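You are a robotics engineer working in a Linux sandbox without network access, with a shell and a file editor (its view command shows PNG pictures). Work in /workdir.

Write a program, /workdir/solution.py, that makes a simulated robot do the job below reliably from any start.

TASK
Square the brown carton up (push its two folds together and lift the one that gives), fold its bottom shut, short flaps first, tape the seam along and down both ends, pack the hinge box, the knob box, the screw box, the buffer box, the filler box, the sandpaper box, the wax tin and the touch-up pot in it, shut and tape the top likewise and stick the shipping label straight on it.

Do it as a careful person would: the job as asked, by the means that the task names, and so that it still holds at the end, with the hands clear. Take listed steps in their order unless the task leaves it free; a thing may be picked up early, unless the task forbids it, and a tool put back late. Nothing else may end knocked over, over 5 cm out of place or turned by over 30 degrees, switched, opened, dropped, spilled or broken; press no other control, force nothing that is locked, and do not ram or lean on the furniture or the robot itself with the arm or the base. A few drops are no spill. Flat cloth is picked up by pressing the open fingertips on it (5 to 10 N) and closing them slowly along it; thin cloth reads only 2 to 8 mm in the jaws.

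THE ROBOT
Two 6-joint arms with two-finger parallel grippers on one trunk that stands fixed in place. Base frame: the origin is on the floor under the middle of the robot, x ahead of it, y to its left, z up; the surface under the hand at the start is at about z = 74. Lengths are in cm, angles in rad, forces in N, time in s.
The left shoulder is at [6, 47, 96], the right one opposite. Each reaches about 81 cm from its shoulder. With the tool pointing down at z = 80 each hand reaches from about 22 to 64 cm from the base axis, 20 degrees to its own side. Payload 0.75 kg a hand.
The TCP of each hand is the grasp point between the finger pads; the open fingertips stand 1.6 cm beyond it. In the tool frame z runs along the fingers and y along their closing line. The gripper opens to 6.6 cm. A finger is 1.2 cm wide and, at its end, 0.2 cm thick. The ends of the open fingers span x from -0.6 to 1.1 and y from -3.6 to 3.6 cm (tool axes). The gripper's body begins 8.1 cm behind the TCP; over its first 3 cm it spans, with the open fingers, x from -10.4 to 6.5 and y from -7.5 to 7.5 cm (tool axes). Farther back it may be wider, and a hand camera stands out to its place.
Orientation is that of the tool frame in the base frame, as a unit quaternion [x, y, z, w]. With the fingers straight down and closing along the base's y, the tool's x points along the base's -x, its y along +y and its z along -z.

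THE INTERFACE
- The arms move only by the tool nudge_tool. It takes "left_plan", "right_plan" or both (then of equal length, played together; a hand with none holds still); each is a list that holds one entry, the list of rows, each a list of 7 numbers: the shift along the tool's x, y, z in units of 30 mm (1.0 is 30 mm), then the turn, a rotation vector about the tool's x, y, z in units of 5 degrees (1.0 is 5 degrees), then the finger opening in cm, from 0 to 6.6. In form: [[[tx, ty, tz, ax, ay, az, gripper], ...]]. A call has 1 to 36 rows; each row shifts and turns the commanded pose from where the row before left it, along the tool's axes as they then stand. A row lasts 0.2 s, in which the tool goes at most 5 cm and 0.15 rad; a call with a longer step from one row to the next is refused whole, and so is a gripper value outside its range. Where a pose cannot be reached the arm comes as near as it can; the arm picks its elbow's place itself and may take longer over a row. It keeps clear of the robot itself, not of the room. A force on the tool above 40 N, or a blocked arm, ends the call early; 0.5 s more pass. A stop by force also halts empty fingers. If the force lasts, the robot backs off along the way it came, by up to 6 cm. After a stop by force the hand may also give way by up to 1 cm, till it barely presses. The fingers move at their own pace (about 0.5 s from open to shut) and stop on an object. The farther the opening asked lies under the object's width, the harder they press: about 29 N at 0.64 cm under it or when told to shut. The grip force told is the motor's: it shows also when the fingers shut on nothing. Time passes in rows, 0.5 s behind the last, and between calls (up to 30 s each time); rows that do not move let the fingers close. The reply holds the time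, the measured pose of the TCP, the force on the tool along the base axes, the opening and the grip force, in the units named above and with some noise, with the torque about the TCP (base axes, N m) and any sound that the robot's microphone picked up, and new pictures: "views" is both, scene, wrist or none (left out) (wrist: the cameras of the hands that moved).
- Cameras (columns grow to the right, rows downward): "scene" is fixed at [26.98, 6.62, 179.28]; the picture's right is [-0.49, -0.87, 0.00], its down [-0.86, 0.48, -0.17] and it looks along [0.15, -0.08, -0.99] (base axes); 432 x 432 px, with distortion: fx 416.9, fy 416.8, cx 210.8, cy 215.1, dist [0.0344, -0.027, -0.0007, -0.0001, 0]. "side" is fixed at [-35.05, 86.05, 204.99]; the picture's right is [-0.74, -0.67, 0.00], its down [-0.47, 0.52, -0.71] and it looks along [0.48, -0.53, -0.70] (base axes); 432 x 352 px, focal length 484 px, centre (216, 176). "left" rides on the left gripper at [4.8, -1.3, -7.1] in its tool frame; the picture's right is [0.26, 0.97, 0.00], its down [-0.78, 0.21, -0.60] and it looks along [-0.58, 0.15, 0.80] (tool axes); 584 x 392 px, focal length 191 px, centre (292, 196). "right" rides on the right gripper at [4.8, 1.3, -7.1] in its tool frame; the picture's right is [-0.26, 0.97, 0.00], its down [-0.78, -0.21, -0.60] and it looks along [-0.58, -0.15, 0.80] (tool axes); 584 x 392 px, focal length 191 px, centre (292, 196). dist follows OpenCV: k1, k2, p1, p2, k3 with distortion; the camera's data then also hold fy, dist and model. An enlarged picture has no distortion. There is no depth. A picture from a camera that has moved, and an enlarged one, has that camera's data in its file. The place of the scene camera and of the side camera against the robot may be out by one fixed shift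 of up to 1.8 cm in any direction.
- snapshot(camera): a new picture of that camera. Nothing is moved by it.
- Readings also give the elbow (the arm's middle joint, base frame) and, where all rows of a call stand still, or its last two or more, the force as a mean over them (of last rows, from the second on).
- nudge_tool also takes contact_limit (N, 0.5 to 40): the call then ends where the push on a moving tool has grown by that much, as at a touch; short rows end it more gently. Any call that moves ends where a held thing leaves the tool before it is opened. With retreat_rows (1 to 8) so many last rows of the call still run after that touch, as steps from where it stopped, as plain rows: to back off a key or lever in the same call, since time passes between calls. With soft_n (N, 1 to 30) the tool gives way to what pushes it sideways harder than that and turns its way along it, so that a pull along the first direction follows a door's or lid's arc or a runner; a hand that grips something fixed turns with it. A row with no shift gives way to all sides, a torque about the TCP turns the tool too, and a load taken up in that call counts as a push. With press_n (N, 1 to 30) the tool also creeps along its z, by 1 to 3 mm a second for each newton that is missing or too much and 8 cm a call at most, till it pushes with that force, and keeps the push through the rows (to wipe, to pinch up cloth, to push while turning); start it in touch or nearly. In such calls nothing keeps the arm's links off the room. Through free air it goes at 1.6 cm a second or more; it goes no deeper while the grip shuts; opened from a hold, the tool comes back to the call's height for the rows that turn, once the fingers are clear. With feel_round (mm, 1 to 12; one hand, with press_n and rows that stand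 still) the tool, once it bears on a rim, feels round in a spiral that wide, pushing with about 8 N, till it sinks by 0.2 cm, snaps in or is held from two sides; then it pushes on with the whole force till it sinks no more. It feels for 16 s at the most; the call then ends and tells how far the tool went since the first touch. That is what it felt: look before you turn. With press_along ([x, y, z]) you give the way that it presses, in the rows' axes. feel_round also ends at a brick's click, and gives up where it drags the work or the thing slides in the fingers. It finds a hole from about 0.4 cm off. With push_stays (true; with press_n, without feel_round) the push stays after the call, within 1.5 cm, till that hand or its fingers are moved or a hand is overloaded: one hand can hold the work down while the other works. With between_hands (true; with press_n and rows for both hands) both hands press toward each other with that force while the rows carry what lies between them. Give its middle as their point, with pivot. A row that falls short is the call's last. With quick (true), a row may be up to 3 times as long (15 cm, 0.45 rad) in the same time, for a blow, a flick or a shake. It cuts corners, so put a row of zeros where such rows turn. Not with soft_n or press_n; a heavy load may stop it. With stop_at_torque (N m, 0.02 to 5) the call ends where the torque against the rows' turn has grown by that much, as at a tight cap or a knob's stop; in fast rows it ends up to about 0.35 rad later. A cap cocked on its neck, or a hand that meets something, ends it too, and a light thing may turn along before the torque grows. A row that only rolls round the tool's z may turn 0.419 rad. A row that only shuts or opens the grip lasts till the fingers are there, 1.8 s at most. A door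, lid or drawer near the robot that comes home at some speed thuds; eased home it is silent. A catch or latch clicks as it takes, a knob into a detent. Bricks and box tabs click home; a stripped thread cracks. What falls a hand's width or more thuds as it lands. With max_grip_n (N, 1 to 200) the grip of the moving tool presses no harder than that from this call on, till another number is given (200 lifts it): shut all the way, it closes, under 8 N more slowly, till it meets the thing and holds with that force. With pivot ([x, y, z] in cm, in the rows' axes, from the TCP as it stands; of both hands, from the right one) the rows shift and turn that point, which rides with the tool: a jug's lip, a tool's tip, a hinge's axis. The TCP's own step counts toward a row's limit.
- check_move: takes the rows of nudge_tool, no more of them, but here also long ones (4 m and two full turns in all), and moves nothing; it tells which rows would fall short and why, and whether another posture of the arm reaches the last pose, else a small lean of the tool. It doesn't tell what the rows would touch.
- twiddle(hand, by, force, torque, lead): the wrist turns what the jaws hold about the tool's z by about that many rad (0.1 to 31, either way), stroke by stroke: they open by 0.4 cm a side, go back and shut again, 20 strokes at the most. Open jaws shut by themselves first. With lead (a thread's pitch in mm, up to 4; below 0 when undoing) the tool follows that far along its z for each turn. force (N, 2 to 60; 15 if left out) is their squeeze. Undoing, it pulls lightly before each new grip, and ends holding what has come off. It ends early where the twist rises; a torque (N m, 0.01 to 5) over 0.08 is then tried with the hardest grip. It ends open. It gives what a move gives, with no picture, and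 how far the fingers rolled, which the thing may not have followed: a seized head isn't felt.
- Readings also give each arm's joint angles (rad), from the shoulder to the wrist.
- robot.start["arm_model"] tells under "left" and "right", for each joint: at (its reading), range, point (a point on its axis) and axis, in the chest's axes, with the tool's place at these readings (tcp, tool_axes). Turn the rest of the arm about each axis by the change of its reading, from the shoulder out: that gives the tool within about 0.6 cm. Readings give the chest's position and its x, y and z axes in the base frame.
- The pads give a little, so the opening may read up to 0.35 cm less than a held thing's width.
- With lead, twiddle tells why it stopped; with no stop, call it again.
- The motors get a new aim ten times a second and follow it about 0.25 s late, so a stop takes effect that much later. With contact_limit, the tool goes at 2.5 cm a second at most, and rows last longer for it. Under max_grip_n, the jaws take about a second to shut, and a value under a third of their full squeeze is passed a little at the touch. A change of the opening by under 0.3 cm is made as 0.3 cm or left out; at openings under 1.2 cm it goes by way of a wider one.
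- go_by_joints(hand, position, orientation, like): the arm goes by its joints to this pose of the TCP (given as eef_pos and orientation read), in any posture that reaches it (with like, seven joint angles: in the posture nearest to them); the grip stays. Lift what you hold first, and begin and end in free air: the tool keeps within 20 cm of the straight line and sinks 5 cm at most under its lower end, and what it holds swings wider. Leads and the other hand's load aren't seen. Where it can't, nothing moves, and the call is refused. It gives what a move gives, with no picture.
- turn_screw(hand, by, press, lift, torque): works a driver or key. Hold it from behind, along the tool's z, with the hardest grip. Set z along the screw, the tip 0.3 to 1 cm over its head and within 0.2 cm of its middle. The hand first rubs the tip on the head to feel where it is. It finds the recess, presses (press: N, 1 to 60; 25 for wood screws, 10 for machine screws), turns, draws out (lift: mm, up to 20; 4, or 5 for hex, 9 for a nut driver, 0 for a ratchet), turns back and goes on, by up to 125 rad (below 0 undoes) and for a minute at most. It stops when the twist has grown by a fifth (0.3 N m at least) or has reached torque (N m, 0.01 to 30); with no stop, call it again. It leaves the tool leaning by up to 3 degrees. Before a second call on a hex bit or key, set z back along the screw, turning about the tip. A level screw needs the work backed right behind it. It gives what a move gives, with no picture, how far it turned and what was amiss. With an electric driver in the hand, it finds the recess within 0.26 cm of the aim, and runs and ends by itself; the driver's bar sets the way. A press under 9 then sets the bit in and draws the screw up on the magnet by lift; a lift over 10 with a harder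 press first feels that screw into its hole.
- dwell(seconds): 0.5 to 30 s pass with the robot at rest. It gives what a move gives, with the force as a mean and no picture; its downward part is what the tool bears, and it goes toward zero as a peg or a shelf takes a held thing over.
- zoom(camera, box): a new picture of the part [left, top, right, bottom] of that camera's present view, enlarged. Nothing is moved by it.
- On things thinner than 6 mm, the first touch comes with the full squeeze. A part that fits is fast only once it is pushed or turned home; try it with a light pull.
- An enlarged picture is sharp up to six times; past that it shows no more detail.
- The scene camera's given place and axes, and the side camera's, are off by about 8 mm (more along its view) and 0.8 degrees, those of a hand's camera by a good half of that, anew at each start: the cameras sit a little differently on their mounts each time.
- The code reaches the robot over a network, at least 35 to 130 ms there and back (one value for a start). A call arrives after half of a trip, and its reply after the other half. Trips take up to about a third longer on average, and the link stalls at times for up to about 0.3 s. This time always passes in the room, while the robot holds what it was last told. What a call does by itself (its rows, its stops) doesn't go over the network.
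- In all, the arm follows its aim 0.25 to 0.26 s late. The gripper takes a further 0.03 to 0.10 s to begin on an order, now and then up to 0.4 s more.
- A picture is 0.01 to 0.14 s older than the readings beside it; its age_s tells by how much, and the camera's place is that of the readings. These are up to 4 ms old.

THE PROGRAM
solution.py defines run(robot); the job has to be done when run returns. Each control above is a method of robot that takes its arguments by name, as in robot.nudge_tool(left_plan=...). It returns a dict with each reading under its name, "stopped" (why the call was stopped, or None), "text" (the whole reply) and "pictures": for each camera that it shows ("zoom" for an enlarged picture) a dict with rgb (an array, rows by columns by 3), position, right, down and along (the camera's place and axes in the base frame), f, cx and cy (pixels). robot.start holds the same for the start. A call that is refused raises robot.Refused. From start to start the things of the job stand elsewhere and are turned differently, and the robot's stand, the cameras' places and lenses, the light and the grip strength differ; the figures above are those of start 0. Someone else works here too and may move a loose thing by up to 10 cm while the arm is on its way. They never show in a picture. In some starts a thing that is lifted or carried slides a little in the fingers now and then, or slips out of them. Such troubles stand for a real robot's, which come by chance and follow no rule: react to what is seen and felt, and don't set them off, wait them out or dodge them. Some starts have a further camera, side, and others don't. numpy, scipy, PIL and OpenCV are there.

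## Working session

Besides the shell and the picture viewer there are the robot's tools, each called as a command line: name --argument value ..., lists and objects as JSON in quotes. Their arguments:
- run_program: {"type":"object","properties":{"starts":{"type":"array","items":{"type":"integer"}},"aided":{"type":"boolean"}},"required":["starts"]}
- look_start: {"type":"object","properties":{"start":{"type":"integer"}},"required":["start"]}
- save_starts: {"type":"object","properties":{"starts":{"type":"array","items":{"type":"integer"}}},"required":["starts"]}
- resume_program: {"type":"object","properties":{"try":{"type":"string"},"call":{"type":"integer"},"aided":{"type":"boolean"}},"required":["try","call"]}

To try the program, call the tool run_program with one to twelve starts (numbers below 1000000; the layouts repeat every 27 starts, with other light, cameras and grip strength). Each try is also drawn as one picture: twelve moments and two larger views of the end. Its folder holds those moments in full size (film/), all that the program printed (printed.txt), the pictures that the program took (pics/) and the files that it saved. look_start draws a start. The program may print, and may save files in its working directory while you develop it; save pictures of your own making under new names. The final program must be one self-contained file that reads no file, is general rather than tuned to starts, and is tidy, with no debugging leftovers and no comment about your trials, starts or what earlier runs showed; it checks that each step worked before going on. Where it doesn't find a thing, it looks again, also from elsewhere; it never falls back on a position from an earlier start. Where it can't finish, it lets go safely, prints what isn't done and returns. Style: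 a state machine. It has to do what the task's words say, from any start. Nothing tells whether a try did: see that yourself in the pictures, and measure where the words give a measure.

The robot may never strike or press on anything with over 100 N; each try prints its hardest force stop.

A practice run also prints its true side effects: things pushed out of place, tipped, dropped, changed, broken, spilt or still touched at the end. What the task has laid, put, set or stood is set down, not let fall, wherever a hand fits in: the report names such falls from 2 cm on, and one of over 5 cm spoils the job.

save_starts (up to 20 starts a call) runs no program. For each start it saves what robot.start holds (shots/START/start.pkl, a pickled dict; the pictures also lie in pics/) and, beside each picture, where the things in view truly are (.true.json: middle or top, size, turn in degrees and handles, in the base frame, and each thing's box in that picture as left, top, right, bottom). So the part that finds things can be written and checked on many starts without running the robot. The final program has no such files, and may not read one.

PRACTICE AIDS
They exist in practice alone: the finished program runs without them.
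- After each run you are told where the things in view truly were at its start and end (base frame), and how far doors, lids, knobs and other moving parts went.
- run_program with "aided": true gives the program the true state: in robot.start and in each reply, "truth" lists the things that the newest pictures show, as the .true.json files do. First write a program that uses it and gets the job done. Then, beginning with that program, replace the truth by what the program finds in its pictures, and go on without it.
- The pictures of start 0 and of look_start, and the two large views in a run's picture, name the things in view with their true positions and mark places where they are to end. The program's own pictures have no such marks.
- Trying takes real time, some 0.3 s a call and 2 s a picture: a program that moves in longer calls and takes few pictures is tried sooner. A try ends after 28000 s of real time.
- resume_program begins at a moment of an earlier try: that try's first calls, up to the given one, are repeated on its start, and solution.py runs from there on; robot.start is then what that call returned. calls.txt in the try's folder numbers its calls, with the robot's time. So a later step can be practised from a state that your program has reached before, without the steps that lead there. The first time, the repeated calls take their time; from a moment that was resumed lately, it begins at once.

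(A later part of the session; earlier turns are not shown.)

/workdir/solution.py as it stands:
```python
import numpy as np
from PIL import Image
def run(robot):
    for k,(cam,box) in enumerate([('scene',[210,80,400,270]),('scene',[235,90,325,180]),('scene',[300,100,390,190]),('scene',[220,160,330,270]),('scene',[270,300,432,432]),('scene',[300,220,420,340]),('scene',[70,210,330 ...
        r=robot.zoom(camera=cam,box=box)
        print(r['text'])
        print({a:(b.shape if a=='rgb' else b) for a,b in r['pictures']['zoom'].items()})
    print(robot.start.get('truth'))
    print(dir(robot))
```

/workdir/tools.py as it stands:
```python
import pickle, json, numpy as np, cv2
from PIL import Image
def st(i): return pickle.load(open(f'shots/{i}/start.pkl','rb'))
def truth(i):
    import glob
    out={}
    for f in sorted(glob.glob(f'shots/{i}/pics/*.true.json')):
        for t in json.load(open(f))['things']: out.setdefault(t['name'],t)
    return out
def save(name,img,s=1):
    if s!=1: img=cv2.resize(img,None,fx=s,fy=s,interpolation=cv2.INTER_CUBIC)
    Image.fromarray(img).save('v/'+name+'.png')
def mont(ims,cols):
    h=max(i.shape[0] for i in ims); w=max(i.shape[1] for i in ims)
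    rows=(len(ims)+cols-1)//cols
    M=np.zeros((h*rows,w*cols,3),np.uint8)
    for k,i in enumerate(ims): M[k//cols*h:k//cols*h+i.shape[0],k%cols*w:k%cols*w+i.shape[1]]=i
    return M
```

View /workdir/v/a.png

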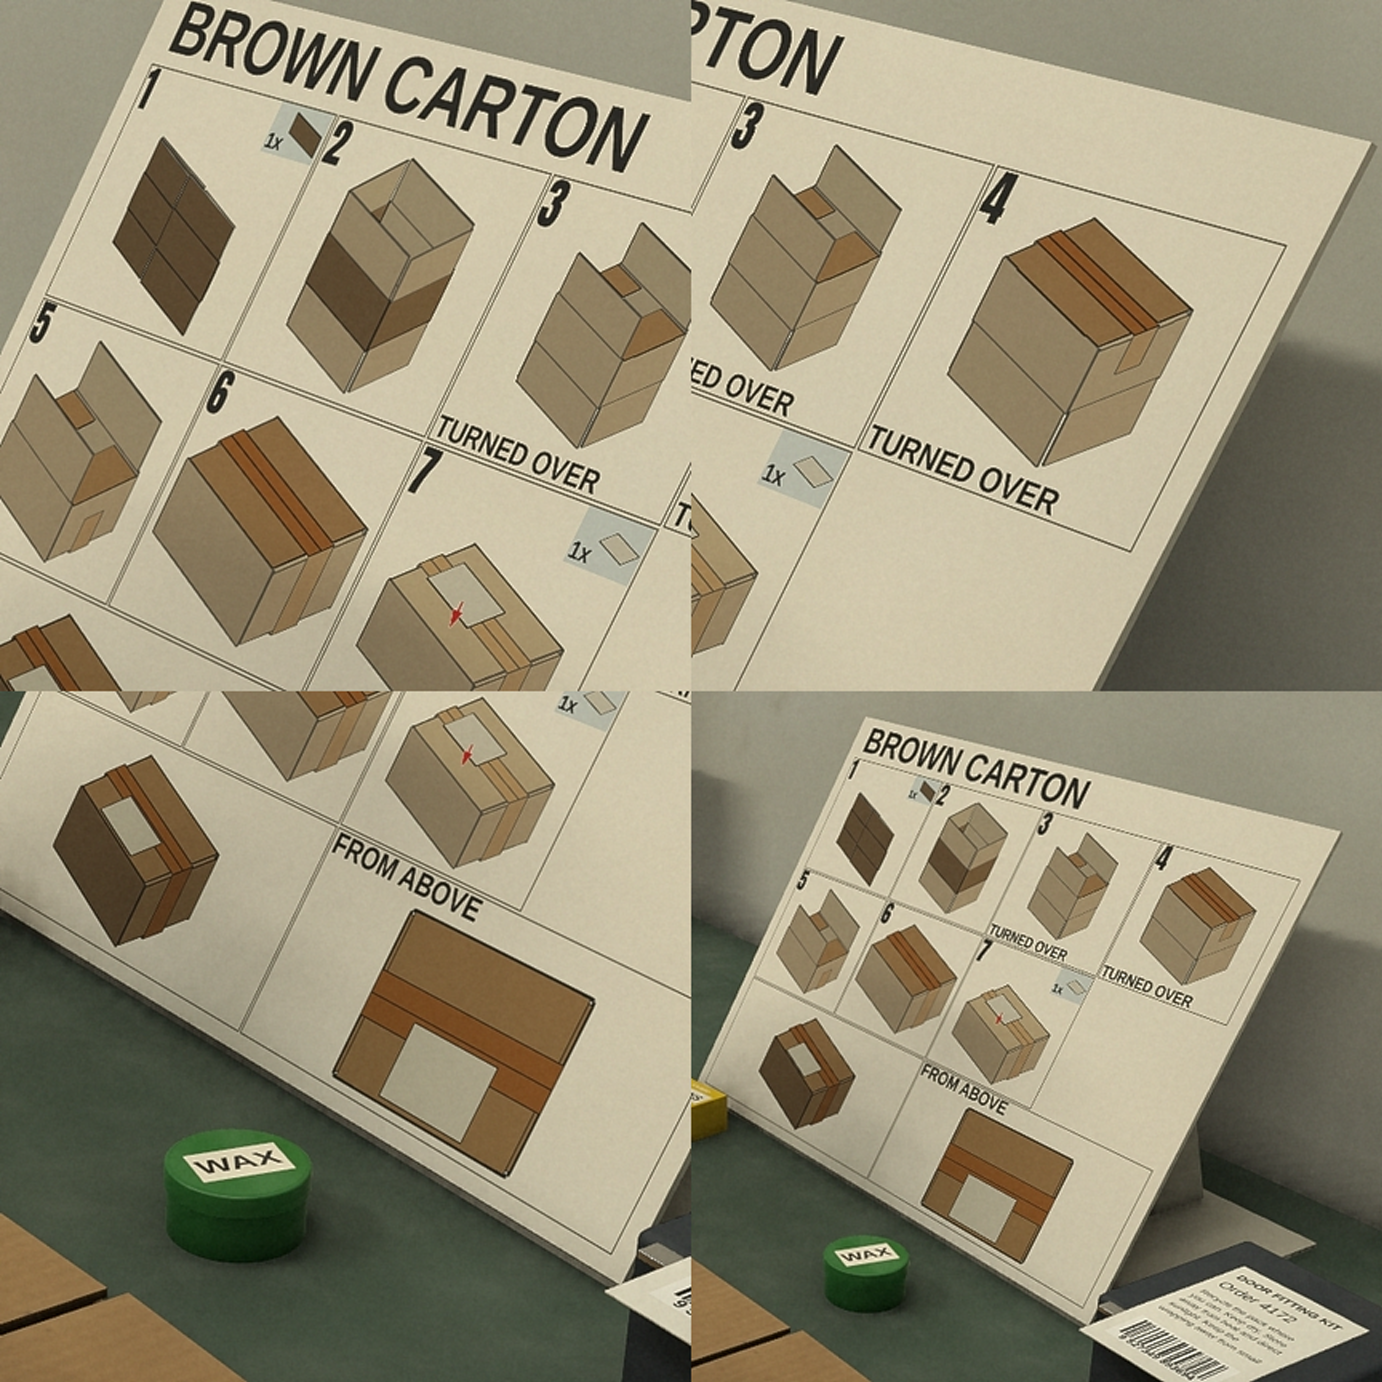

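View /workdir/v/b.png

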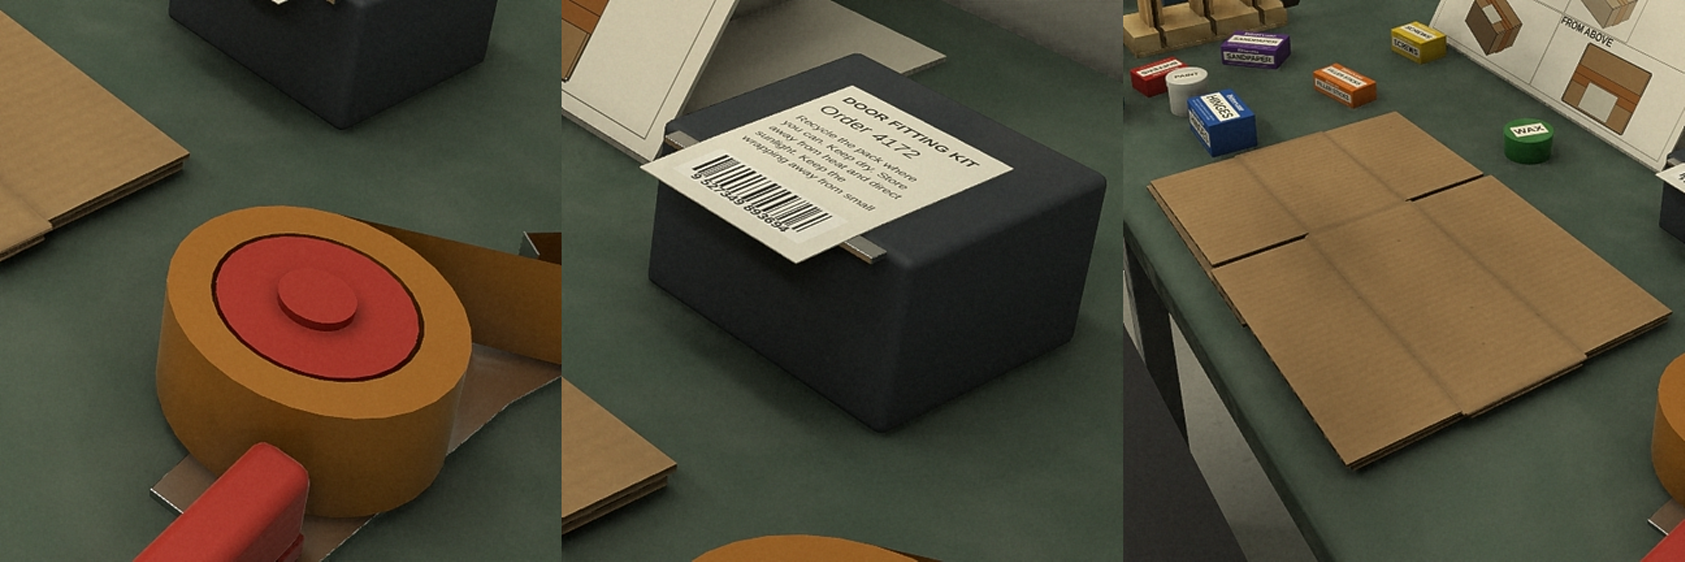

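View /workdir/runs/004_start2/film.png

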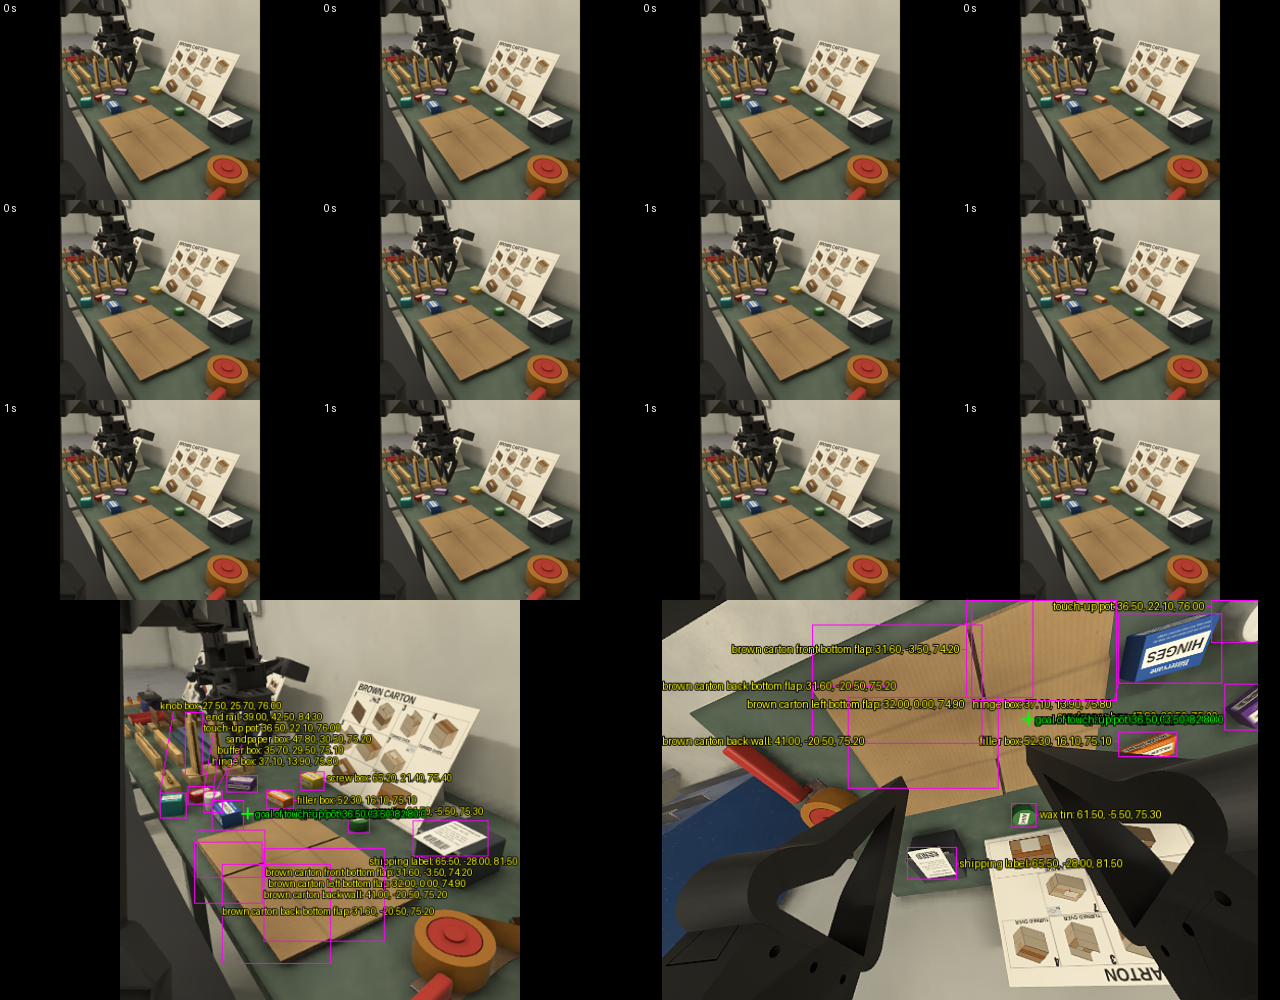

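```bash
cd /workdir; python3 -c "
import numpy,scipy,cv2,PIL; print(numpy.__version__,scipy.__version__,cv2.__version__,PIL.__version__)
import importlib
for m in ['matplotlib','numba','sklearn','skimage']:
    try: importlib.import_module(m); print(m,'ok')
    except Exception as e: print(m,'no')
"; which gcc g++ cc
mkdir -p src; cat > src/x0.py <<'E'
import numpy as np, pickle, time
from scipy.spatial.transform import Rotation as Rot
np.set_printoptions(precision=2,suppress=True,linewidth=200)
def V(*a): return np.array(a,float)
def unit(v): return np.asarray(v,float)/np.linalg.norm(v)
def frame(z,x):
    z=unit(z); x=unit(np.asarray(x,float)-z*np.dot(x,z)); return np.c_[x,np.cross(z,x),z]
DOWN=frame([0,0,-1],[-1,0,0])
def rz(a): return Rot.from_euler('z',a,degrees=True).as_matrix()
def ry(a): return Rot.from_euler('y',a,degrees=True).as_matrix()
def rx(a): return Rot.from_euler('x',a,degrees=True).as_matrix()
class Bot:
    def __init__(s,robot):
        s.r=robot; s.last=robot.start; s.cmd={}; s.g={}
        for h in('left','right'):
            s.cmd[h]=s.pose(h); s.g[h]=min(6.6,robot.start[h+'_opening'])
    def pose(s,h): return np.array(s.last[h+'_eef_pos']),Rot.from_quat(s.last[h+'_orientation']).as_matrix()
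    def go(s,h,p,R,g=None,step=4,**kw):
        p0,R0=s.cmd[h]; p=np.array(p,float)
        if g is not None: s.g[h]=g
        rv=Rot.from_matrix(R0.T@R).as_rotvec()
        n=int(max(1,np.ceil(np.linalg.norm(p-p0)/step),np.ceil(np.linalg.norm(rv)/0.14)))
        rows=[];Rc=R0
        for i in range(n):
            rows.append([*(Rc.T@(p-p0)/n/3),*(np.degrees(rv)/n/5),s.g[h]]); Rc=Rc@Rot.from_rotvec(rv/n).as_matrix()
        t=time.time()
        s.last=s.r.nudge_tool(**{h+'_plan':[[list(map(float,r)) for r in rows]]},**kw)
        s.cmd[h]=(p,R); q,Q=s.pose(h)
        print(h,'cmd',p,'err',q-p,np.degrees(Rot.from_matrix(Q@R.T).as_rotvec()),'F',s.last[h+'_force'],s.last['stopped'],s.last['clock'],round(time.time()-t,2))
        return s.last
E
cat src/x0.py > solution.py; cat >> solution.py <<'E'
def run(robot):
    import os; print(os.getcwd(), os.cpu_count())
    b=Bot(robot)
    for i in range(3): b.go('right',*b.cmd['right'])
    print(b.last['text'])
    r=b.go('right',[38,-50,100],DOWN,views='both')
    print(r['text'])
    for i in range(3): b.go('right',*b.cmd['right'])
    b.go('right',[40,-50,90],DOWN,views='wrist')
    b.go('right',[45,-52,90],ry(35)@DOWN,views='wrist')
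    b.go('right',[54,-52,88],ry(35)@DOWN,views='wrist')
    for box in ([146,0,438,196],[146,196,438,392]): robot.zoom(camera='right',box=box)
    b.go('right',[48,-38,92],rz(-60)@DOWN,views='wrist')
    b.go('right',[48,-38,92],rz(-60)@DOWN,g=0,views='wrist')
    print(robot.check_move(right_plan=[[[0,0,-10,0,0,0,0],[-20,0,0,0,0,0,0]]])['text'])
E
```

```text
2.3.5 1.16.1 4.12.0 12.3.0
matplotlib no
numba no
sklearn no
skimage nowhich: no gcc in (/usr/local/sbin:/usr/local/bin:/usr/sbin:/usr/bin:/sbin:/bin)
which: no g++ in (/usr/local/sbin:/usr/local/bin:/usr/sbin:/usr/bin:/sbin:/bin)
which: no cc in (/usr/local/sbin:/usr/local/bin:/usr/sbin:/usr/bin:/sbin:/bin)
```

run_program --starts '[2]'

```text
start 2: the program ran to its end; ended at 16 s after 15 calls; force stops 0; side effects: none; picture: runs/005_start2/film.png
truly, at the start (base frame, cm): brown carton middle [41.0, -3.5, 74.2], turned -90.0 degrees; hinge box middle [37.1, 13.9, 75.8], turned -92.0 degrees; brown carton inside top [36.5, -3.5, 82.8], turned -90.0 degrees; knob box middle [27.5, 25.7, 76.0], turned 158.0 degrees; screw box middle [65.2, 21.4, 75.4], turned -83.0 degrees; buffer box middle [35.7, 29.5, 75.1], turned -169.0 degrees; filler box middle [52.3, 16.1, 75.1], turned -78.0 degrees; sandpaper box middle [47.8, 30.5, 75.2], turned -45.0 degrees; wax tin middle [61.5, -5.5, 75.3], turned -15.0 degrees; touch-up pot middle [36.5, 22.1, 76.0], turned -11.0 degrees; shipping label middle [65.5, -28.0, 81.5], turned -90.0 degrees; brown carton back bottom flap middle [31.6, -20.5, 75.2], turned to 0.0 degrees (shut 90.0, open 0.0); brown carton front bottom flap middle [31.6, -3.5, 74.2], turned to 0.0 degrees (shut 90.0, open 0.0); end rail middle [39.0, 42.5, 84.3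], turned -90.0 degrees; brown carton left bottom flap middle [32.0, 0.0, 74.9], turned to 0.0 degrees (shut 90.0, open 0.0); brown carton back wall middle [41.0, -20.5, 75.2], turned to 178.0 degrees (shut 90.0, open 0.0)
truly, at the end (base frame, cm): brown carton middle [41.0, -3.5, 74.2], turned -90.0 degrees; hinge box middle [37.1, 13.9, 75.8], turned -92.0 degrees; brown carton inside top [36.5, -3.5, 82.8], turned -90.0 degrees; knob box middle [27.5, 25.7, 76.0], turned 158.0 degrees; screw box middle [65.2, 21.4, 75.4], turned -83.0 degrees; buffer box middle [35.7, 29.5, 75.1], turned -169.0 degrees; filler box middle [52.3, 16.1, 75.1], turned -78.0 degrees; sandpaper box middle [47.8, 30.5, 75.2], turned -45.0 degrees; wax tin middle [61.5, -5.5, 75.3], turned -15.0 degrees; touch-up pot middle [36.5, 22.1, 76.0], turned -11.0 degrees; shipping label middle [65.5, -28.0, 81.5], turned -90.0 degrees; red tape gun middle [44.9, -46.1, 76.9], turned 10.0 degrees; brown carton right top flap middle [50.0, -24.0, 74.5], turned to -0.0 degrees (shut 90.0, open 0.0); brown carton right wall middle [41.0, -24.0, 74.5], turned to 2.0 degrees (shut 90.0, open 0.0); brown carton back top flap middle [50.4, -20.5, 75.2], turned to 0.0 degrees (shut 90.0, open 0.0); brown carton back wall middle [41.0, -20.5, 75.2], turned to 178.0 degrees (shut 90.0, open 0.0)
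truly, parts that move: brown carton back bottom flap turns from 90 (shut) to 0 (open) degrees: 0 at the start, 0 to 0 on the way, 0 at the end; brown carton front bottom flap turns from 90 (shut) to 0 (open) degrees: 0 at the start, 0 to 0 on the way, 0 at the end; brown carton left bottom flap turns from 90 (shut) to 0 (open) degrees: 0 at the start, 0 to 0 on the way, 0 at the end; brown carton back wall turns from 90 (shut) to 0 (open) degrees: 178 at the start, 178 to 178 on the way, 178 at the end; brown carton right wall turns from 90 (shut) to 0 (open) degrees: 2 at the start, 2 to 2 on the way, 2 at the end; brown carton right top flap turns from 90 (shut) to 0 (open) degrees: -0 at the start, -0 to -0 on the way, -0 at the end; brown carton back top flap turns from 90 (shut) to 0 (open) degrees: 0 at the start, 0 to 0 on the way, 0 at the end
_gripper_force: 0.0
left_joint angles: [0.672, 0.265, 0.0, 1.466, 0.0, 1.424, 0.67]
left_elbow: [16.69, 38.51, 123.4]
right_eef_pos: [33.68, -10.83, 99.72]
right_orientation: [-0.002, 1.0, -0.004, -0.004]
right_force: [0.8, 0.5, 1.1]
right_mean force: [0.94, 1.3, 0.45]
right_wrist_torque: [-0.15, 0.04, 0.01]
right_opening: 6.61
right_gripper_force: 0.1
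right_joint angles: [0.916, 0.349, 0.0, 1.304, 0.003, 1.499, 0.913]
right_elbow: [15.71, -34.39, 122.09]
right joints allow a turn about the tool's z of: [2.094, -3.84]
chest position: [0.01, -0.01, 95.99]
chest axes: [[1.0, 0.0, 0.0], [0.0, 1.0, 0.0], [0.0, 0.0, 1.0]]
right cmd [ 38. -50. 100.] err [-0.19  0.22 -0.5 ] [0.92 0.69 0.  ] F [-2.8, 0.6, -4.3] None 5.1 6.82
clock: 5.1
left_eef_pos: [39.65, 20.28, 98.64]
left_orientation: [0.0, 1.0, 0.004, -0.005]
left_force: [0.0, 1.6, -0.6]
left_wrist_torque: [-0.1, -0.06, -0.03]
left_opening: 6.61
left_gripper_force: 0.0
left_joint angles: [0.672, 0.265, 0.0, 1.466, 0.0, 1.424, 0.67]
left_elbow: [16.69, 38.51, 123.4]
right_eef_pos: [37.81, -49.78, 99.5]
right_orientation: [0.0, 1.0, 0.008, -0.006]
right_force: [-2.8, 0.6, -4.3]
right_wrist_torque: [-0.04, -0.12, -0.05]
right_opening: 6.61
right_gripper_force: 0.1
right_joint angles: [-0.096, -0.096, 0.0, 1.901, 0.016, 1.351, -0.099]
right_elbow: [8.99, -47.3, 126.4]
right joints allow a turn about the tool's z of: [3.142, -2.793]
chest position: [0.01, -0.01, 95.99]
chest axes: [[1.0, 0.0, 0.0], [0.0, 1.0, 0.0], [0.0, 0.0, 1.0]]
right cmd [ 38. -50. 100.] err [-0.2   0.07 -0.48] [ 1.03  0.69 -0.11] F [-2.2, 0.7, -2.9] None 6.0 1.03
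right cmd [ 38. -50. 100.] err [-0.18  0.07 -0.45] [ 1.03  0.57 -0.11] F [-1.5, 0.0, -2.6] None 6.8 1.1
right cmd [ 38. -50. 100.] err [-0.17  0.06 -0.43] [ 1.03  0.57 -0.23] F [-2.2, 1.1, -2.2] None 7.7 1.8
right cmd [ 40. -50.  90.] err [0.03 0.2  0.56] [ 0.8  -0.69  0.  ] F [1.2, -0.6, 2.3] None 8.9 3.17
right cmd [ 45. -52.  90.] err [-0.18  0.42 -0.05] [ 1.38 -0.45 -0.19] F [-8.1, 1.0, 0.7] None 10.6 3.34
right cmd [ 54. -52.  88.] err [-0.19  0.25 -0.15] [ 1.2   0.02 -0.38] F [-12.1, 0.8, -0.9] None 11.8 3.41
right cmd [ 48. -38.  92.] err [ 0.08 -0.04 -1.17] [1.07 1.63 0.1 ] F [6.8, 1.6, -0.7] None 14.7 5.65
right cmd [ 48. -38.  92.] err [ 0.06 -0.1  -1.2 ] [ 0.66  1.6  -0.1 ] F [6.6, 2.0, -2.3] None 15.9 2.54
right hand would fall short: row 1, 2 (row 1: joint 5 at its end (1 is at the shoulder); short by 4.0 cm and 0.0 rad; no clear posture reaches the last pose from here)
```

```bash
cd /workdir; head -5 runs/005_start2/printed.txt; ls runs/005_start2/pics | grep png; cat >> tools.py <<'E'
import glob, sys, os
def lastrun():
    return sorted(glob.glob('runs/*'))[-1]
def pic(path):
    d=json.load(open(path[:-4]+'.json')); d={k:(np.array(v) if isinstance(v,list) else v) for k,v in d.items()}
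    d['rgb']=np.array(Image.open(path).convert('RGB')); return d
def pics(run,pat='*'): return sorted(glob.glob(f'{run}/pics/{pat}.png'))
def show(paths,cols=3,s=1,name='a'):
    ims=[]
    for p in paths:
        im=np.array(Image.open(p).convert('RGB'))
        if s!=1: im=cv2.resize(im,None,fx=s,fy=s,interpolation=cv2.INTER_AREA if s<1 else cv2.INTER_CUBIC)
        cv2.putText(im,os.path.basename(p)[:-4],(3,14),0,0.5,(255,255,0),1); ims.append(im)
    save(name,mont(ims,cols))
E
python3 -c "
from tools import *
r=lastrun(); show([p for p in pics(r) if '000' not in p and ('right' in p or 'zoom' in p)],3)"
```

```text
/workdir/runs/005_start2 2
right cmd [ 33.68 -10.84  99.72] err [-0.01  0.01  0.  ] [0. 0. 0.] F [1.5, 0.5, 0.1] None 0.8 1.46
right cmd [ 33.68 -10.84  99.72] err [0.   0.01 0.  ] [0. 0. 0.] F [0.9, 0.9, 1.2] None 1.6 0.9
right cmd [ 33.68 -10.84  99.72] err [0.   0.01 0.  ] [0. 0. 0.] F [0.8, 0.5, 1.1] None 2.5 1.22
clock: 2.5
000_left.png
000_right.png
000_scene.png
000_side.png
004_right.png
004_scene.png
008_right.png
009_right.png
011_right.png
012_zoom.png
013_zoom.png
014_right.png
015_right.png
```

View /workdir/v/a.png

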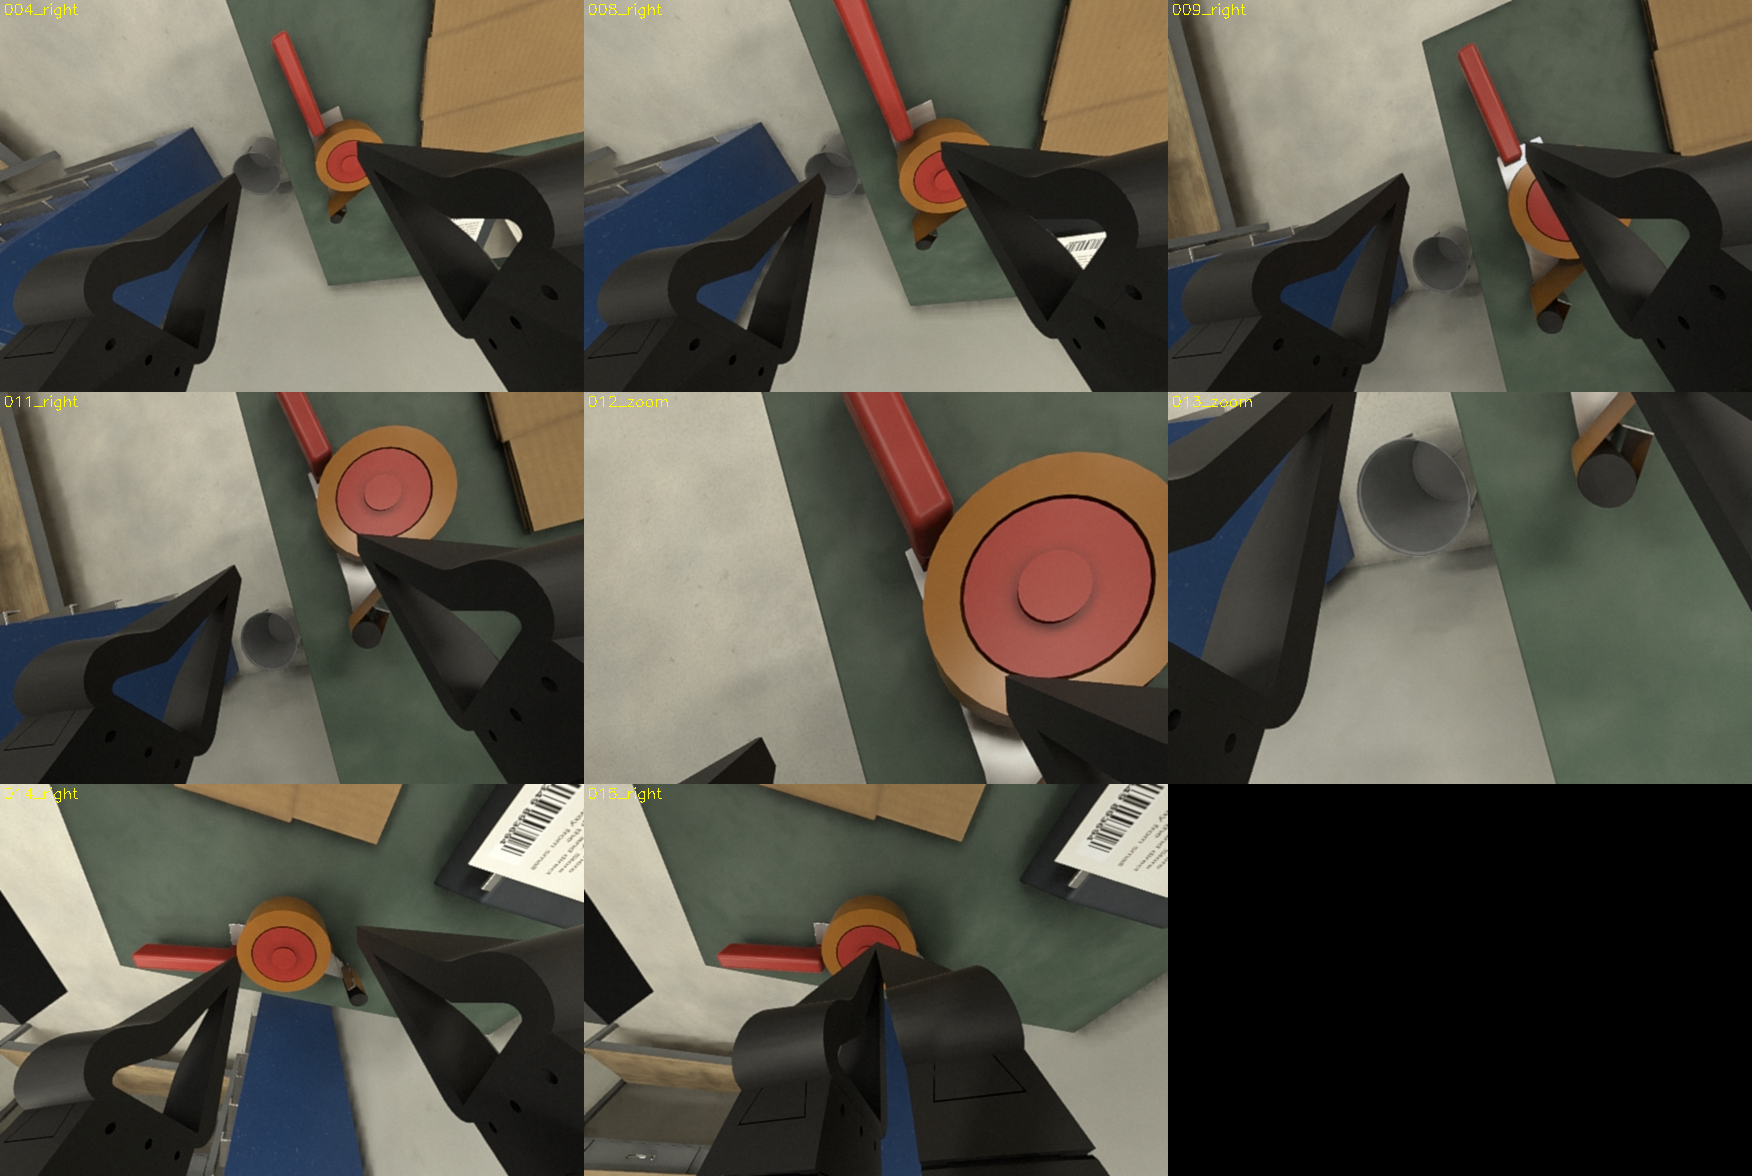

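```bash
cd /workdir; cat src/x0.py > solution.py; cat >> solution.py <<'E'
def zoomat(robot,b,h,P,half):
    p,R=b.pose(h); s=1 if h=='right' else -1
    c=p+R@V(4.8,1.3*s,-7.1); ax=np.array([[-0.2555*s,0.9667,0],[-0.778,-0.2055*s,-0.594],[-0.574,-0.152*s,0.804]])
    q=ax@R.T@(np.array(P)-c); u=292+190.6*q[0]/q[2]; v=196+190.6*q[1]/q[2]
    box=[int(max(0,u-1.5*half)),int(max(0,v-half)),int(min(584,u+1.5*half)),int(min(392,v+half))]
    return robot.zoom(camera=h,box=box)
def run(robot):
    b=Bot(robot)
    b.go('right',[45,-48,100],DOWN)
    r=b.go('right',[47,-46,100],ry(35)@DOWN,views='wrist')
    print([t for t in r['truth'] if 'gun' in t['name'] or 'tape' in t['name']])
    b.go('right',[54,-45,92],ry(10)@DOWN)
    r=b.go('right',[62,-43,88],ry(-10)@DOWN,views='wrist')
    zoomat(robot,b,'right',[57,-43.5,78],75)
    b.go('right',[55,-43,92],rz(-70)@DOWN)
    b.go('right',[55,-36,84],rz(-70)@ry(-10)@DOWN,views='wrist')
    zoomat(robot,b,'right',[58,-43.5,77],60)
    b.go('right',[55,-43,92],rz(-70)@DOWN)
    b.go('right',[55,-43,92],DOWN)
    b.go('right',[56,-51,92],rz(90)@DOWN)
    b.go('right',[57,-51,84],rz(90)@ry(-10)@DOWN,views='wrist')
    zoomat(robot,b,'right',[58,-43.5,77],60)
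E
```

```text
(no output)
```

run_program --starts '[2]' --aided true

```text
start 2: the program ran to its end; ended at 20 s after 13 calls; force stops 0; side effects: none; picture: runs/006_start2/film.png
truly, at the start (base frame, cm): brown carton middle [41.0, -3.5, 74.2], turned -90.0 degrees; hinge box middle [37.1, 13.9, 75.8], turned -92.0 degrees; brown carton inside top [36.5, -3.5, 82.8], turned -90.0 degrees; knob box middle [27.5, 25.7, 76.0], turned 158.0 degrees; screw box middle [65.2, 21.4, 75.4], turned -83.0 degrees; buffer box middle [35.7, 29.5, 75.1], turned -169.0 degrees; filler box middle [52.3, 16.1, 75.1], turned -78.0 degrees; sandpaper box middle [47.8, 30.5, 75.2], turned -45.0 degrees; wax tin middle [61.5, -5.5, 75.3], turned -15.0 degrees; touch-up pot middle [36.5, 22.1, 76.0], turned -11.0 degrees; shipping label middle [65.5, -28.0, 81.5], turned -90.0 degrees; brown carton back bottom flap middle [31.6, -20.5, 75.2], turned to 0.0 degrees (shut 90.0, open 0.0); brown carton front bottom flap middle [31.6, -3.5, 74.2], turned to 0.0 degrees (shut 90.0, open 0.0); end rail middle [39.0, 42.5, 84.3], turned -90.0 degrees; brown carton left bottom flap middle [32.0, 0.0, 74.9], turned to 0.0 degrees (shut 90.0, open 0.0); brown carton back wall middle [41.0, -20.5, 75.2], turned to 178.0 degrees (shut 90.0, open 0.0)
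truly, at the end (base frame, cm): brown carton middle [41.0, -3.5, 74.2], turned -90.0 degrees; hinge box middle [37.1, 13.9, 75.8], turned -92.0 degrees; brown carton inside top [36.5, -3.5, 82.8], turned -90.0 degrees; knob box middle [27.5, 25.7, 76.0], turned 158.0 degrees; screw box middle [65.2, 21.4, 75.4], turned -83.0 degrees; buffer box middle [35.7, 29.5, 75.1], turned -169.0 degrees; filler box middle [52.3, 16.1, 75.1], turned -78.0 degrees; sandpaper box middle [47.8, 30.5, 75.2], turned -45.0 degrees; wax tin middle [61.5, -5.5, 75.3], turned -15.0 degrees; touch-up pot middle [36.5, 22.1, 76.0], turned -11.0 degrees; shipping label middle [65.5, -28.0, 81.5], turned -90.0 degrees; red tape gun middle [44.9, -46.1, 76.9], turned 10.0 degrees; label feeder middle [68.1, -28.0, 77.7], turned -90.0 degrees; end rail middle [39.0, 42.5, 84.3], turned -90.0 degrees; middle rail middle [45.5, 42.5, 84.3], turned -90.0 degrees; brown carton right top flap middle [50.0, -24.0, 74.5], turned to -0.0 degrees (shut 90.0, open 0.0)
truly, parts that move: brown carton back bottom flap turns from 90 (shut) to 0 (open) degrees: 0 at the start, 0 to 0 on the way, 0 at the end; brown carton front bottom flap turns from 90 (shut) to 0 (open) degrees: 0 at the start, 0 to 0 on the way, 0 at the end; brown carton left bottom flap turns from 90 (shut) to 0 (open) degrees: 0 at the start, 0 to 0 on the way, 0 at the end; brown carton back wall turns from 90 (shut) to 0 (open) degrees: 178 at the start, 178 to 178 on the way, 178 at the end; brown carton right top flap turns from 90 (shut) to 0 (open) degrees: -0 at the start, -0 to -0 on the way, -0 at the end; brown carton back top flap turns from 90 (shut) to 0 (open) degrees: 0 at the start, 0 to 0 on the way, 0 at the end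; brown carton right wall turns from 90 (shut) to 0 (open) degrees: 2 at the start, 2 to 2 on the way, 2 at the end
right cmd [ 45. -48. 100.] err [-0.34  0.41 -0.14] [ 1.15 -0.11  0.  ] F [-6.2, -0.4, -2.8] None 2.6 3.9
right cmd [ 47. -46. 100.] err [-0.2  -0.03 -0.1 ] [ 0.87 -0.56 -0.28] F [-10.0, -0.5, -2.1] None 4.2 4.11
[{'name': 'red tape gun', 'centre': [44.9, -46.1, 76.9], 'size': [30.7, 12.5, 5.8], 'yaw': 10.0, 'tilt': 0, 'foot_top_z': [74.0, 79.8], 'handles': [[36.0, -49.4, 76.9]]}]
right cmd [ 54. -45.  92.] err [-0.1   0.   -0.65] [1.16 0.78 0.13] F [5.5, 0.1, 0.8] None 5.7 1.96
right cmd [ 62. -43.  88.] err [-0.28  0.14  0.02] [ 1.04  0.48 -0.02] F [-4.6, -0.4, 1.6] None 7.0 3.07
right cmd [ 55. -43.  92.] err [ 0.02  0.34 -1.51] [0.83 1.38 0.36] F [8.3, 1.0, -1.2] None 9.8 4.38
right cmd [ 55. -36.  84.] err [-0.01  0.3   0.67] [ 1.49 -0.3  -0.24] F [2.1, 0.6, 2.6] None 11.1 3.07
right cmd [ 55. -43.  92.] err [-0.42  0.5  -2.1 ] [ 0.5   2.31 -0.21] F [1.0, -0.6, -3.0] None 12.6 2.33
right cmd [ 55. -43.  92.] err [-0.27  0.25 -1.68] [ 0.92  2.29 -0.46] F [3.3, 0.6, -2.1] None 15.1 4.54
right cmd [ 56. -51.  92.] err [-0.22  0.32 -0.38] [ 1.38  0.41 -0.32] F [-7.6, -0.3, -2.0] None 18.2 4.29
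right cmd [ 57. -51.  84.] err [0.17 0.46 0.36] [ 0.71 -0.5   0.12] F [1.4, 0.6, 1.5] None 19.5 2.8
```

```bash
cd /workdir; python3 -c "
from tools import *
r=lastrun(); show([p for p in pics(r) if '000' not in p and ('right' in p or 'zoom' in p)],3)"
```

```text
(no output)
```

View /workdir/v/a.png

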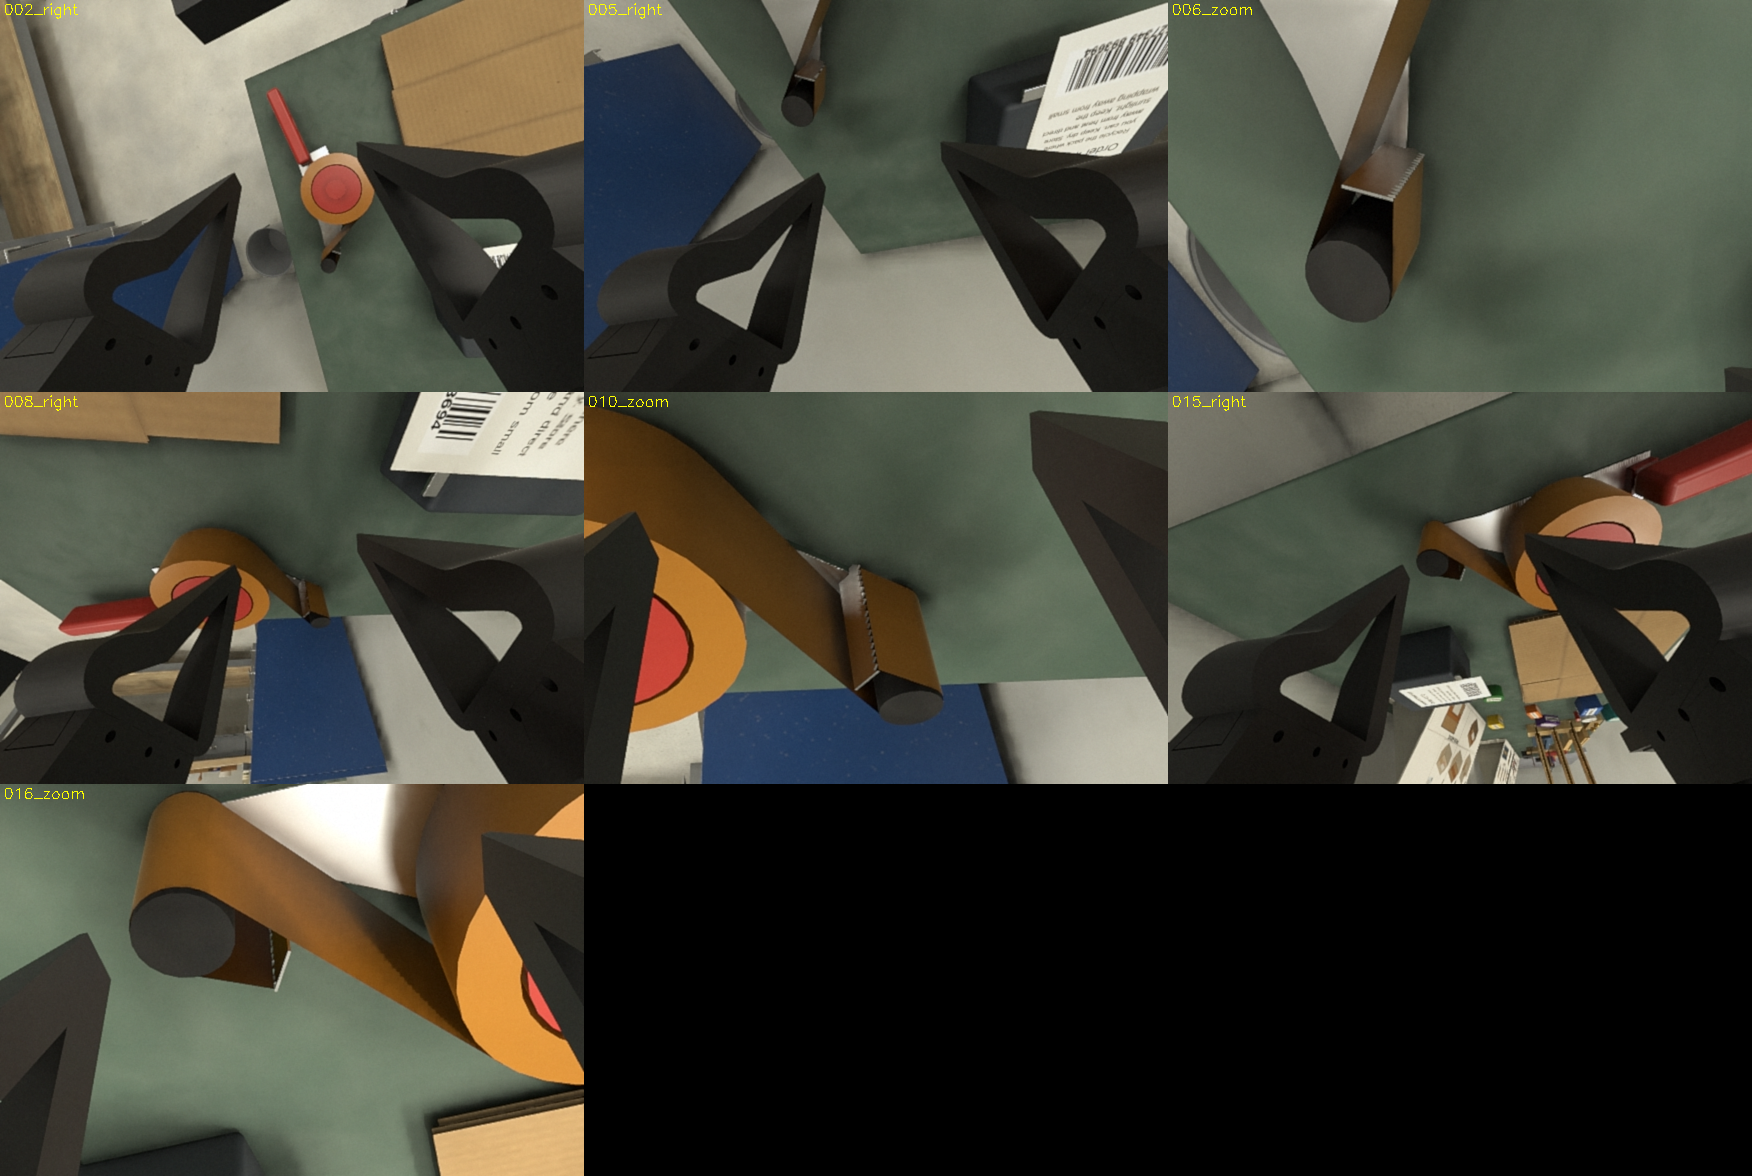

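```bash
cd /workdir; cat > src/kin.py <<'E'
import numpy as np
from scipy.spatial.transform import Rotation as Rot
def V(*a): return np.array(a,float)
def unit(v): return np.asarray(v,float)/np.linalg.norm(v)
def frame(z,x):
    z=unit(z); x=unit(np.asarray(x,float)-z*np.dot(x,z)); return np.c_[x,np.cross(z,x),z]
DOWN=frame([0,0,-1],[-1,0,0])
def _rx(a): c,s=np.cos(a),np.sin(a); return np.array([[1,0,0],[0,c,-s],[0,s,c]])
def _ry(a): c,s=np.cos(a),np.sin(a); return np.array([[c,0,s],[0,1,0],[-s,0,c]])
def _rz(a): c,s=np.cos(a),np.sin(a); return np.array([[c,-s,0],[s,c,0],[0,0,1]])
def rx(a): return _rx(np.radians(a))
def ry(a): return _ry(np.radians(a))
def rz(a): return _rz(np.radians(a))
SG={'left':-1,'right':1}
TOOL=np.array([[0,0,1],[0,1,0],[-1,0,0.]])
UP=V(6,0,30); LU=np.hypot(6,30); LF=30.; LT=20.
LO=V(-3.054,-1.815,0.035,-3.054,-1.832,-3.054); HI=V(3.054,1.221,3.106,3.054,2.199,3.054)
def q6(q): q=np.asarray(q,float); return q[[0,1,3,4,5,6]] if len(q)==7 else q
def fk(h,q,full=False):
    s=SG[h]; S=V(6,-47*s,96)
    R1=_rz(s*q[0]); R2=R1@_ry(q[1]); E=S+R2@UP
    R3=R2@_ry(q[2]-np.pi/2); W=E+R3[:,0]*LF
    R4=R3@_rx(s*q[3]); R5=R4@_ry(q[4]); R6=R5@_rx(s*q[5]); P=W+R6[:,0]*LT
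    if not full: return P,R6@TOOL
    ax=[s*R1[:,2],R1[:,1],R1[:,1],s*R3[:,0],R4[:,1],s*R5[:,0]]; pt=[S,S,E,W,W,W]
    return P,R6@TOOL,np.array(ax),np.array(pt)
def jac(h,q):
    P,R,ax,pt=fk(h,q,True); return np.vstack([np.cross(ax,P-pt).T,ax.T])
def ik(h,p,R,flip=False):
    s=SG[h]; S=V(6,-47*s,96); W=p-R[:,2]*LT-S
    r=np.hypot(W[0],W[1]); d=np.hypot(r,W[2])
    c1=np.clip((LU**2+d*d-LF**2)/(2*LU*d),-1,1); c2=np.clip((d*d-LU**2-LF**2)/(2*LU*LF),-1,1)
    off=np.arctan2(6,30)
    q=np.zeros(6); q[0]=s*np.arctan2(W[1],W[0]); q[1]=np.arctan2(r,W[2])-np.arccos(c1)-off; q[2]=np.arccos(c2)+off
    M=(_rz(s*q[0])@_ry(q[1]+q[2]-np.pi/2)).T@R@TOOL.T
    f=-1 if flip else 1
    q[4]=f*np.arccos(np.clip(M[0,0],-1,1)); q[3]=s*np.arctan2(f*M[1,0],-f*M[2,0]); q[5]=s*np.arctan2(f*M[0,1],f*M[0,2])
    return q,LU+LF-d
E
python3 -c "
from tools import *; import sys; sys.path.insert(0,'src'); from kin import *
np.set_printoptions(precision=3,suppress=True)
for i in range(0,27,5):
  s=st(i)
  for h in SG:
    q=q6(s[h+'_joint angles']); p,R=fk(h,q); Rm=Rot.from_quat(s[h+'_orientation']).as_matrix()
    print(p-s[h+'_eef_pos'],np.degrees(Rot.from_matrix(R@Rm.T).as_rotvec()),ik(h,np.array(s[h+'_eef_pos']),Rm)[0]-q)
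q=V(.3,.2,1.2,.7,.9,-1)
for h in SG: print(ik(h,*fk(h,q)))
"
cat src/x0.py src/kin.py > solution.py; cat >> solution.py <<'E'
def run(robot):
    b=Bot(robot); log=[]
    rng=np.random.default_rng(1)
    c=V(*[t for t in robot.start['truth'] if t['name']=='brown carton'][0]['centre'])+V(0,-8.5,0)
    for h,o in (('right','left'),('left','right')):
        s=SG[h]
        b.go(o,[30,s*35,104],DOWN); 
        k=0
        while k<12:
            p=c+V(rng.uniform(-12,10),rng.uniform(-15,15),rng.uniform(13,28))
            R=rz(rng.uniform(-50,50)+s*20)@ry(rng.uniform(-35,40))@rz(rng.uniform(-30,30))@DOWN
            q,m=ik(h,p,R)
            cam=p+R@V(4.8,1.3*s,-7.1); d=R@unit(V(-0.8,-0.2*s,.6))*0+R@unit(V(-0.3,-0.1*s,1)); hit=cam+d*(74-cam[2])/d[2]
            if m<2 or (q<LO+.15).any() or (q>HI-.15).any() or abs(q[4])<.4 or np.linalg.norm(hit[:2]-c[:2])>8: continue
            k+=1
            r=b.go(h,p,R,views='wrist')
            log.append(dict(h=h,cmd=(p,R),r=r))
        pickle.dump(log,open('log.pkl','wb'))
E
```

```text
[-0.018 -0.038 -0.005] [-0.01   0.091 -0.114] [-0.    -0.001  0.002 -0.001 -0.001  0.002]
[ 0.051  0.018 -0.072] [-0.074  0.063 -0.015] [ 0.001 -0.003  0.001 -0.    -0.     0.   ]
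[ 0.006 -0.054  0.028] [-0.076  0.121 -0.056] [ 0.    -0.002  0.004 -0.002 -0.002  0.002]
[ 0.011  0.035 -0.059] [-0.046  0.091  0.119] [-0.001 -0.002  0.001 -0.    -0.001  0.002]
[ 0.022 -0.057  0.042] [-0.039 -0.005  0.   ] [-0.    -0.002  0.004 -0.    -0.001 -0.   ]
[-0.001  0.002 -0.077] [-0.144  0.081  0.009] [-0.    -0.002  0.001  0.    -0.001 -0.   ]
[ 0.016 -0.07  -0.012] [-0.029  0.028 -0.091] [-0.001 -0.002  0.002 -0.001 -0.001  0.001]
[ 0.038  0.051 -0.044] [ 0.049 -0.032 -0.   ] [ 0.    -0.002  0.002 -0.     0.001  0.   ]
[ 0.047 -0.034 -0.029] [ 0.072 -0.047 -0.114] [-0.    -0.002  0.002  0.001 -0.     0.002]
[-0.035  0.043 -0.072] [-0.09   0.148  0.114] [-0.001 -0.003  0.002 -0.001 -0.002  0.001]
[ 0.059 -0.032 -0.025] [-0.024 -0.018 -0.011] [-0.    -0.002  0.001 -0.     0.001 -0.   ]
[ 0.027 -0.004 -0.061] [-0.045  0.064 -0.   ] [ 0.001 -0.001  0.    -0.001 -0.     0.001]
(array([ 0.3,  0.2,  1.2,  0.7,  0.9, -1. ]), np.float64(7.454884597390986))
(array([ 0.3,  0.2,  1.2,  0.7,  0.9, -1. ]), np.float64(7.454884597390986))
```

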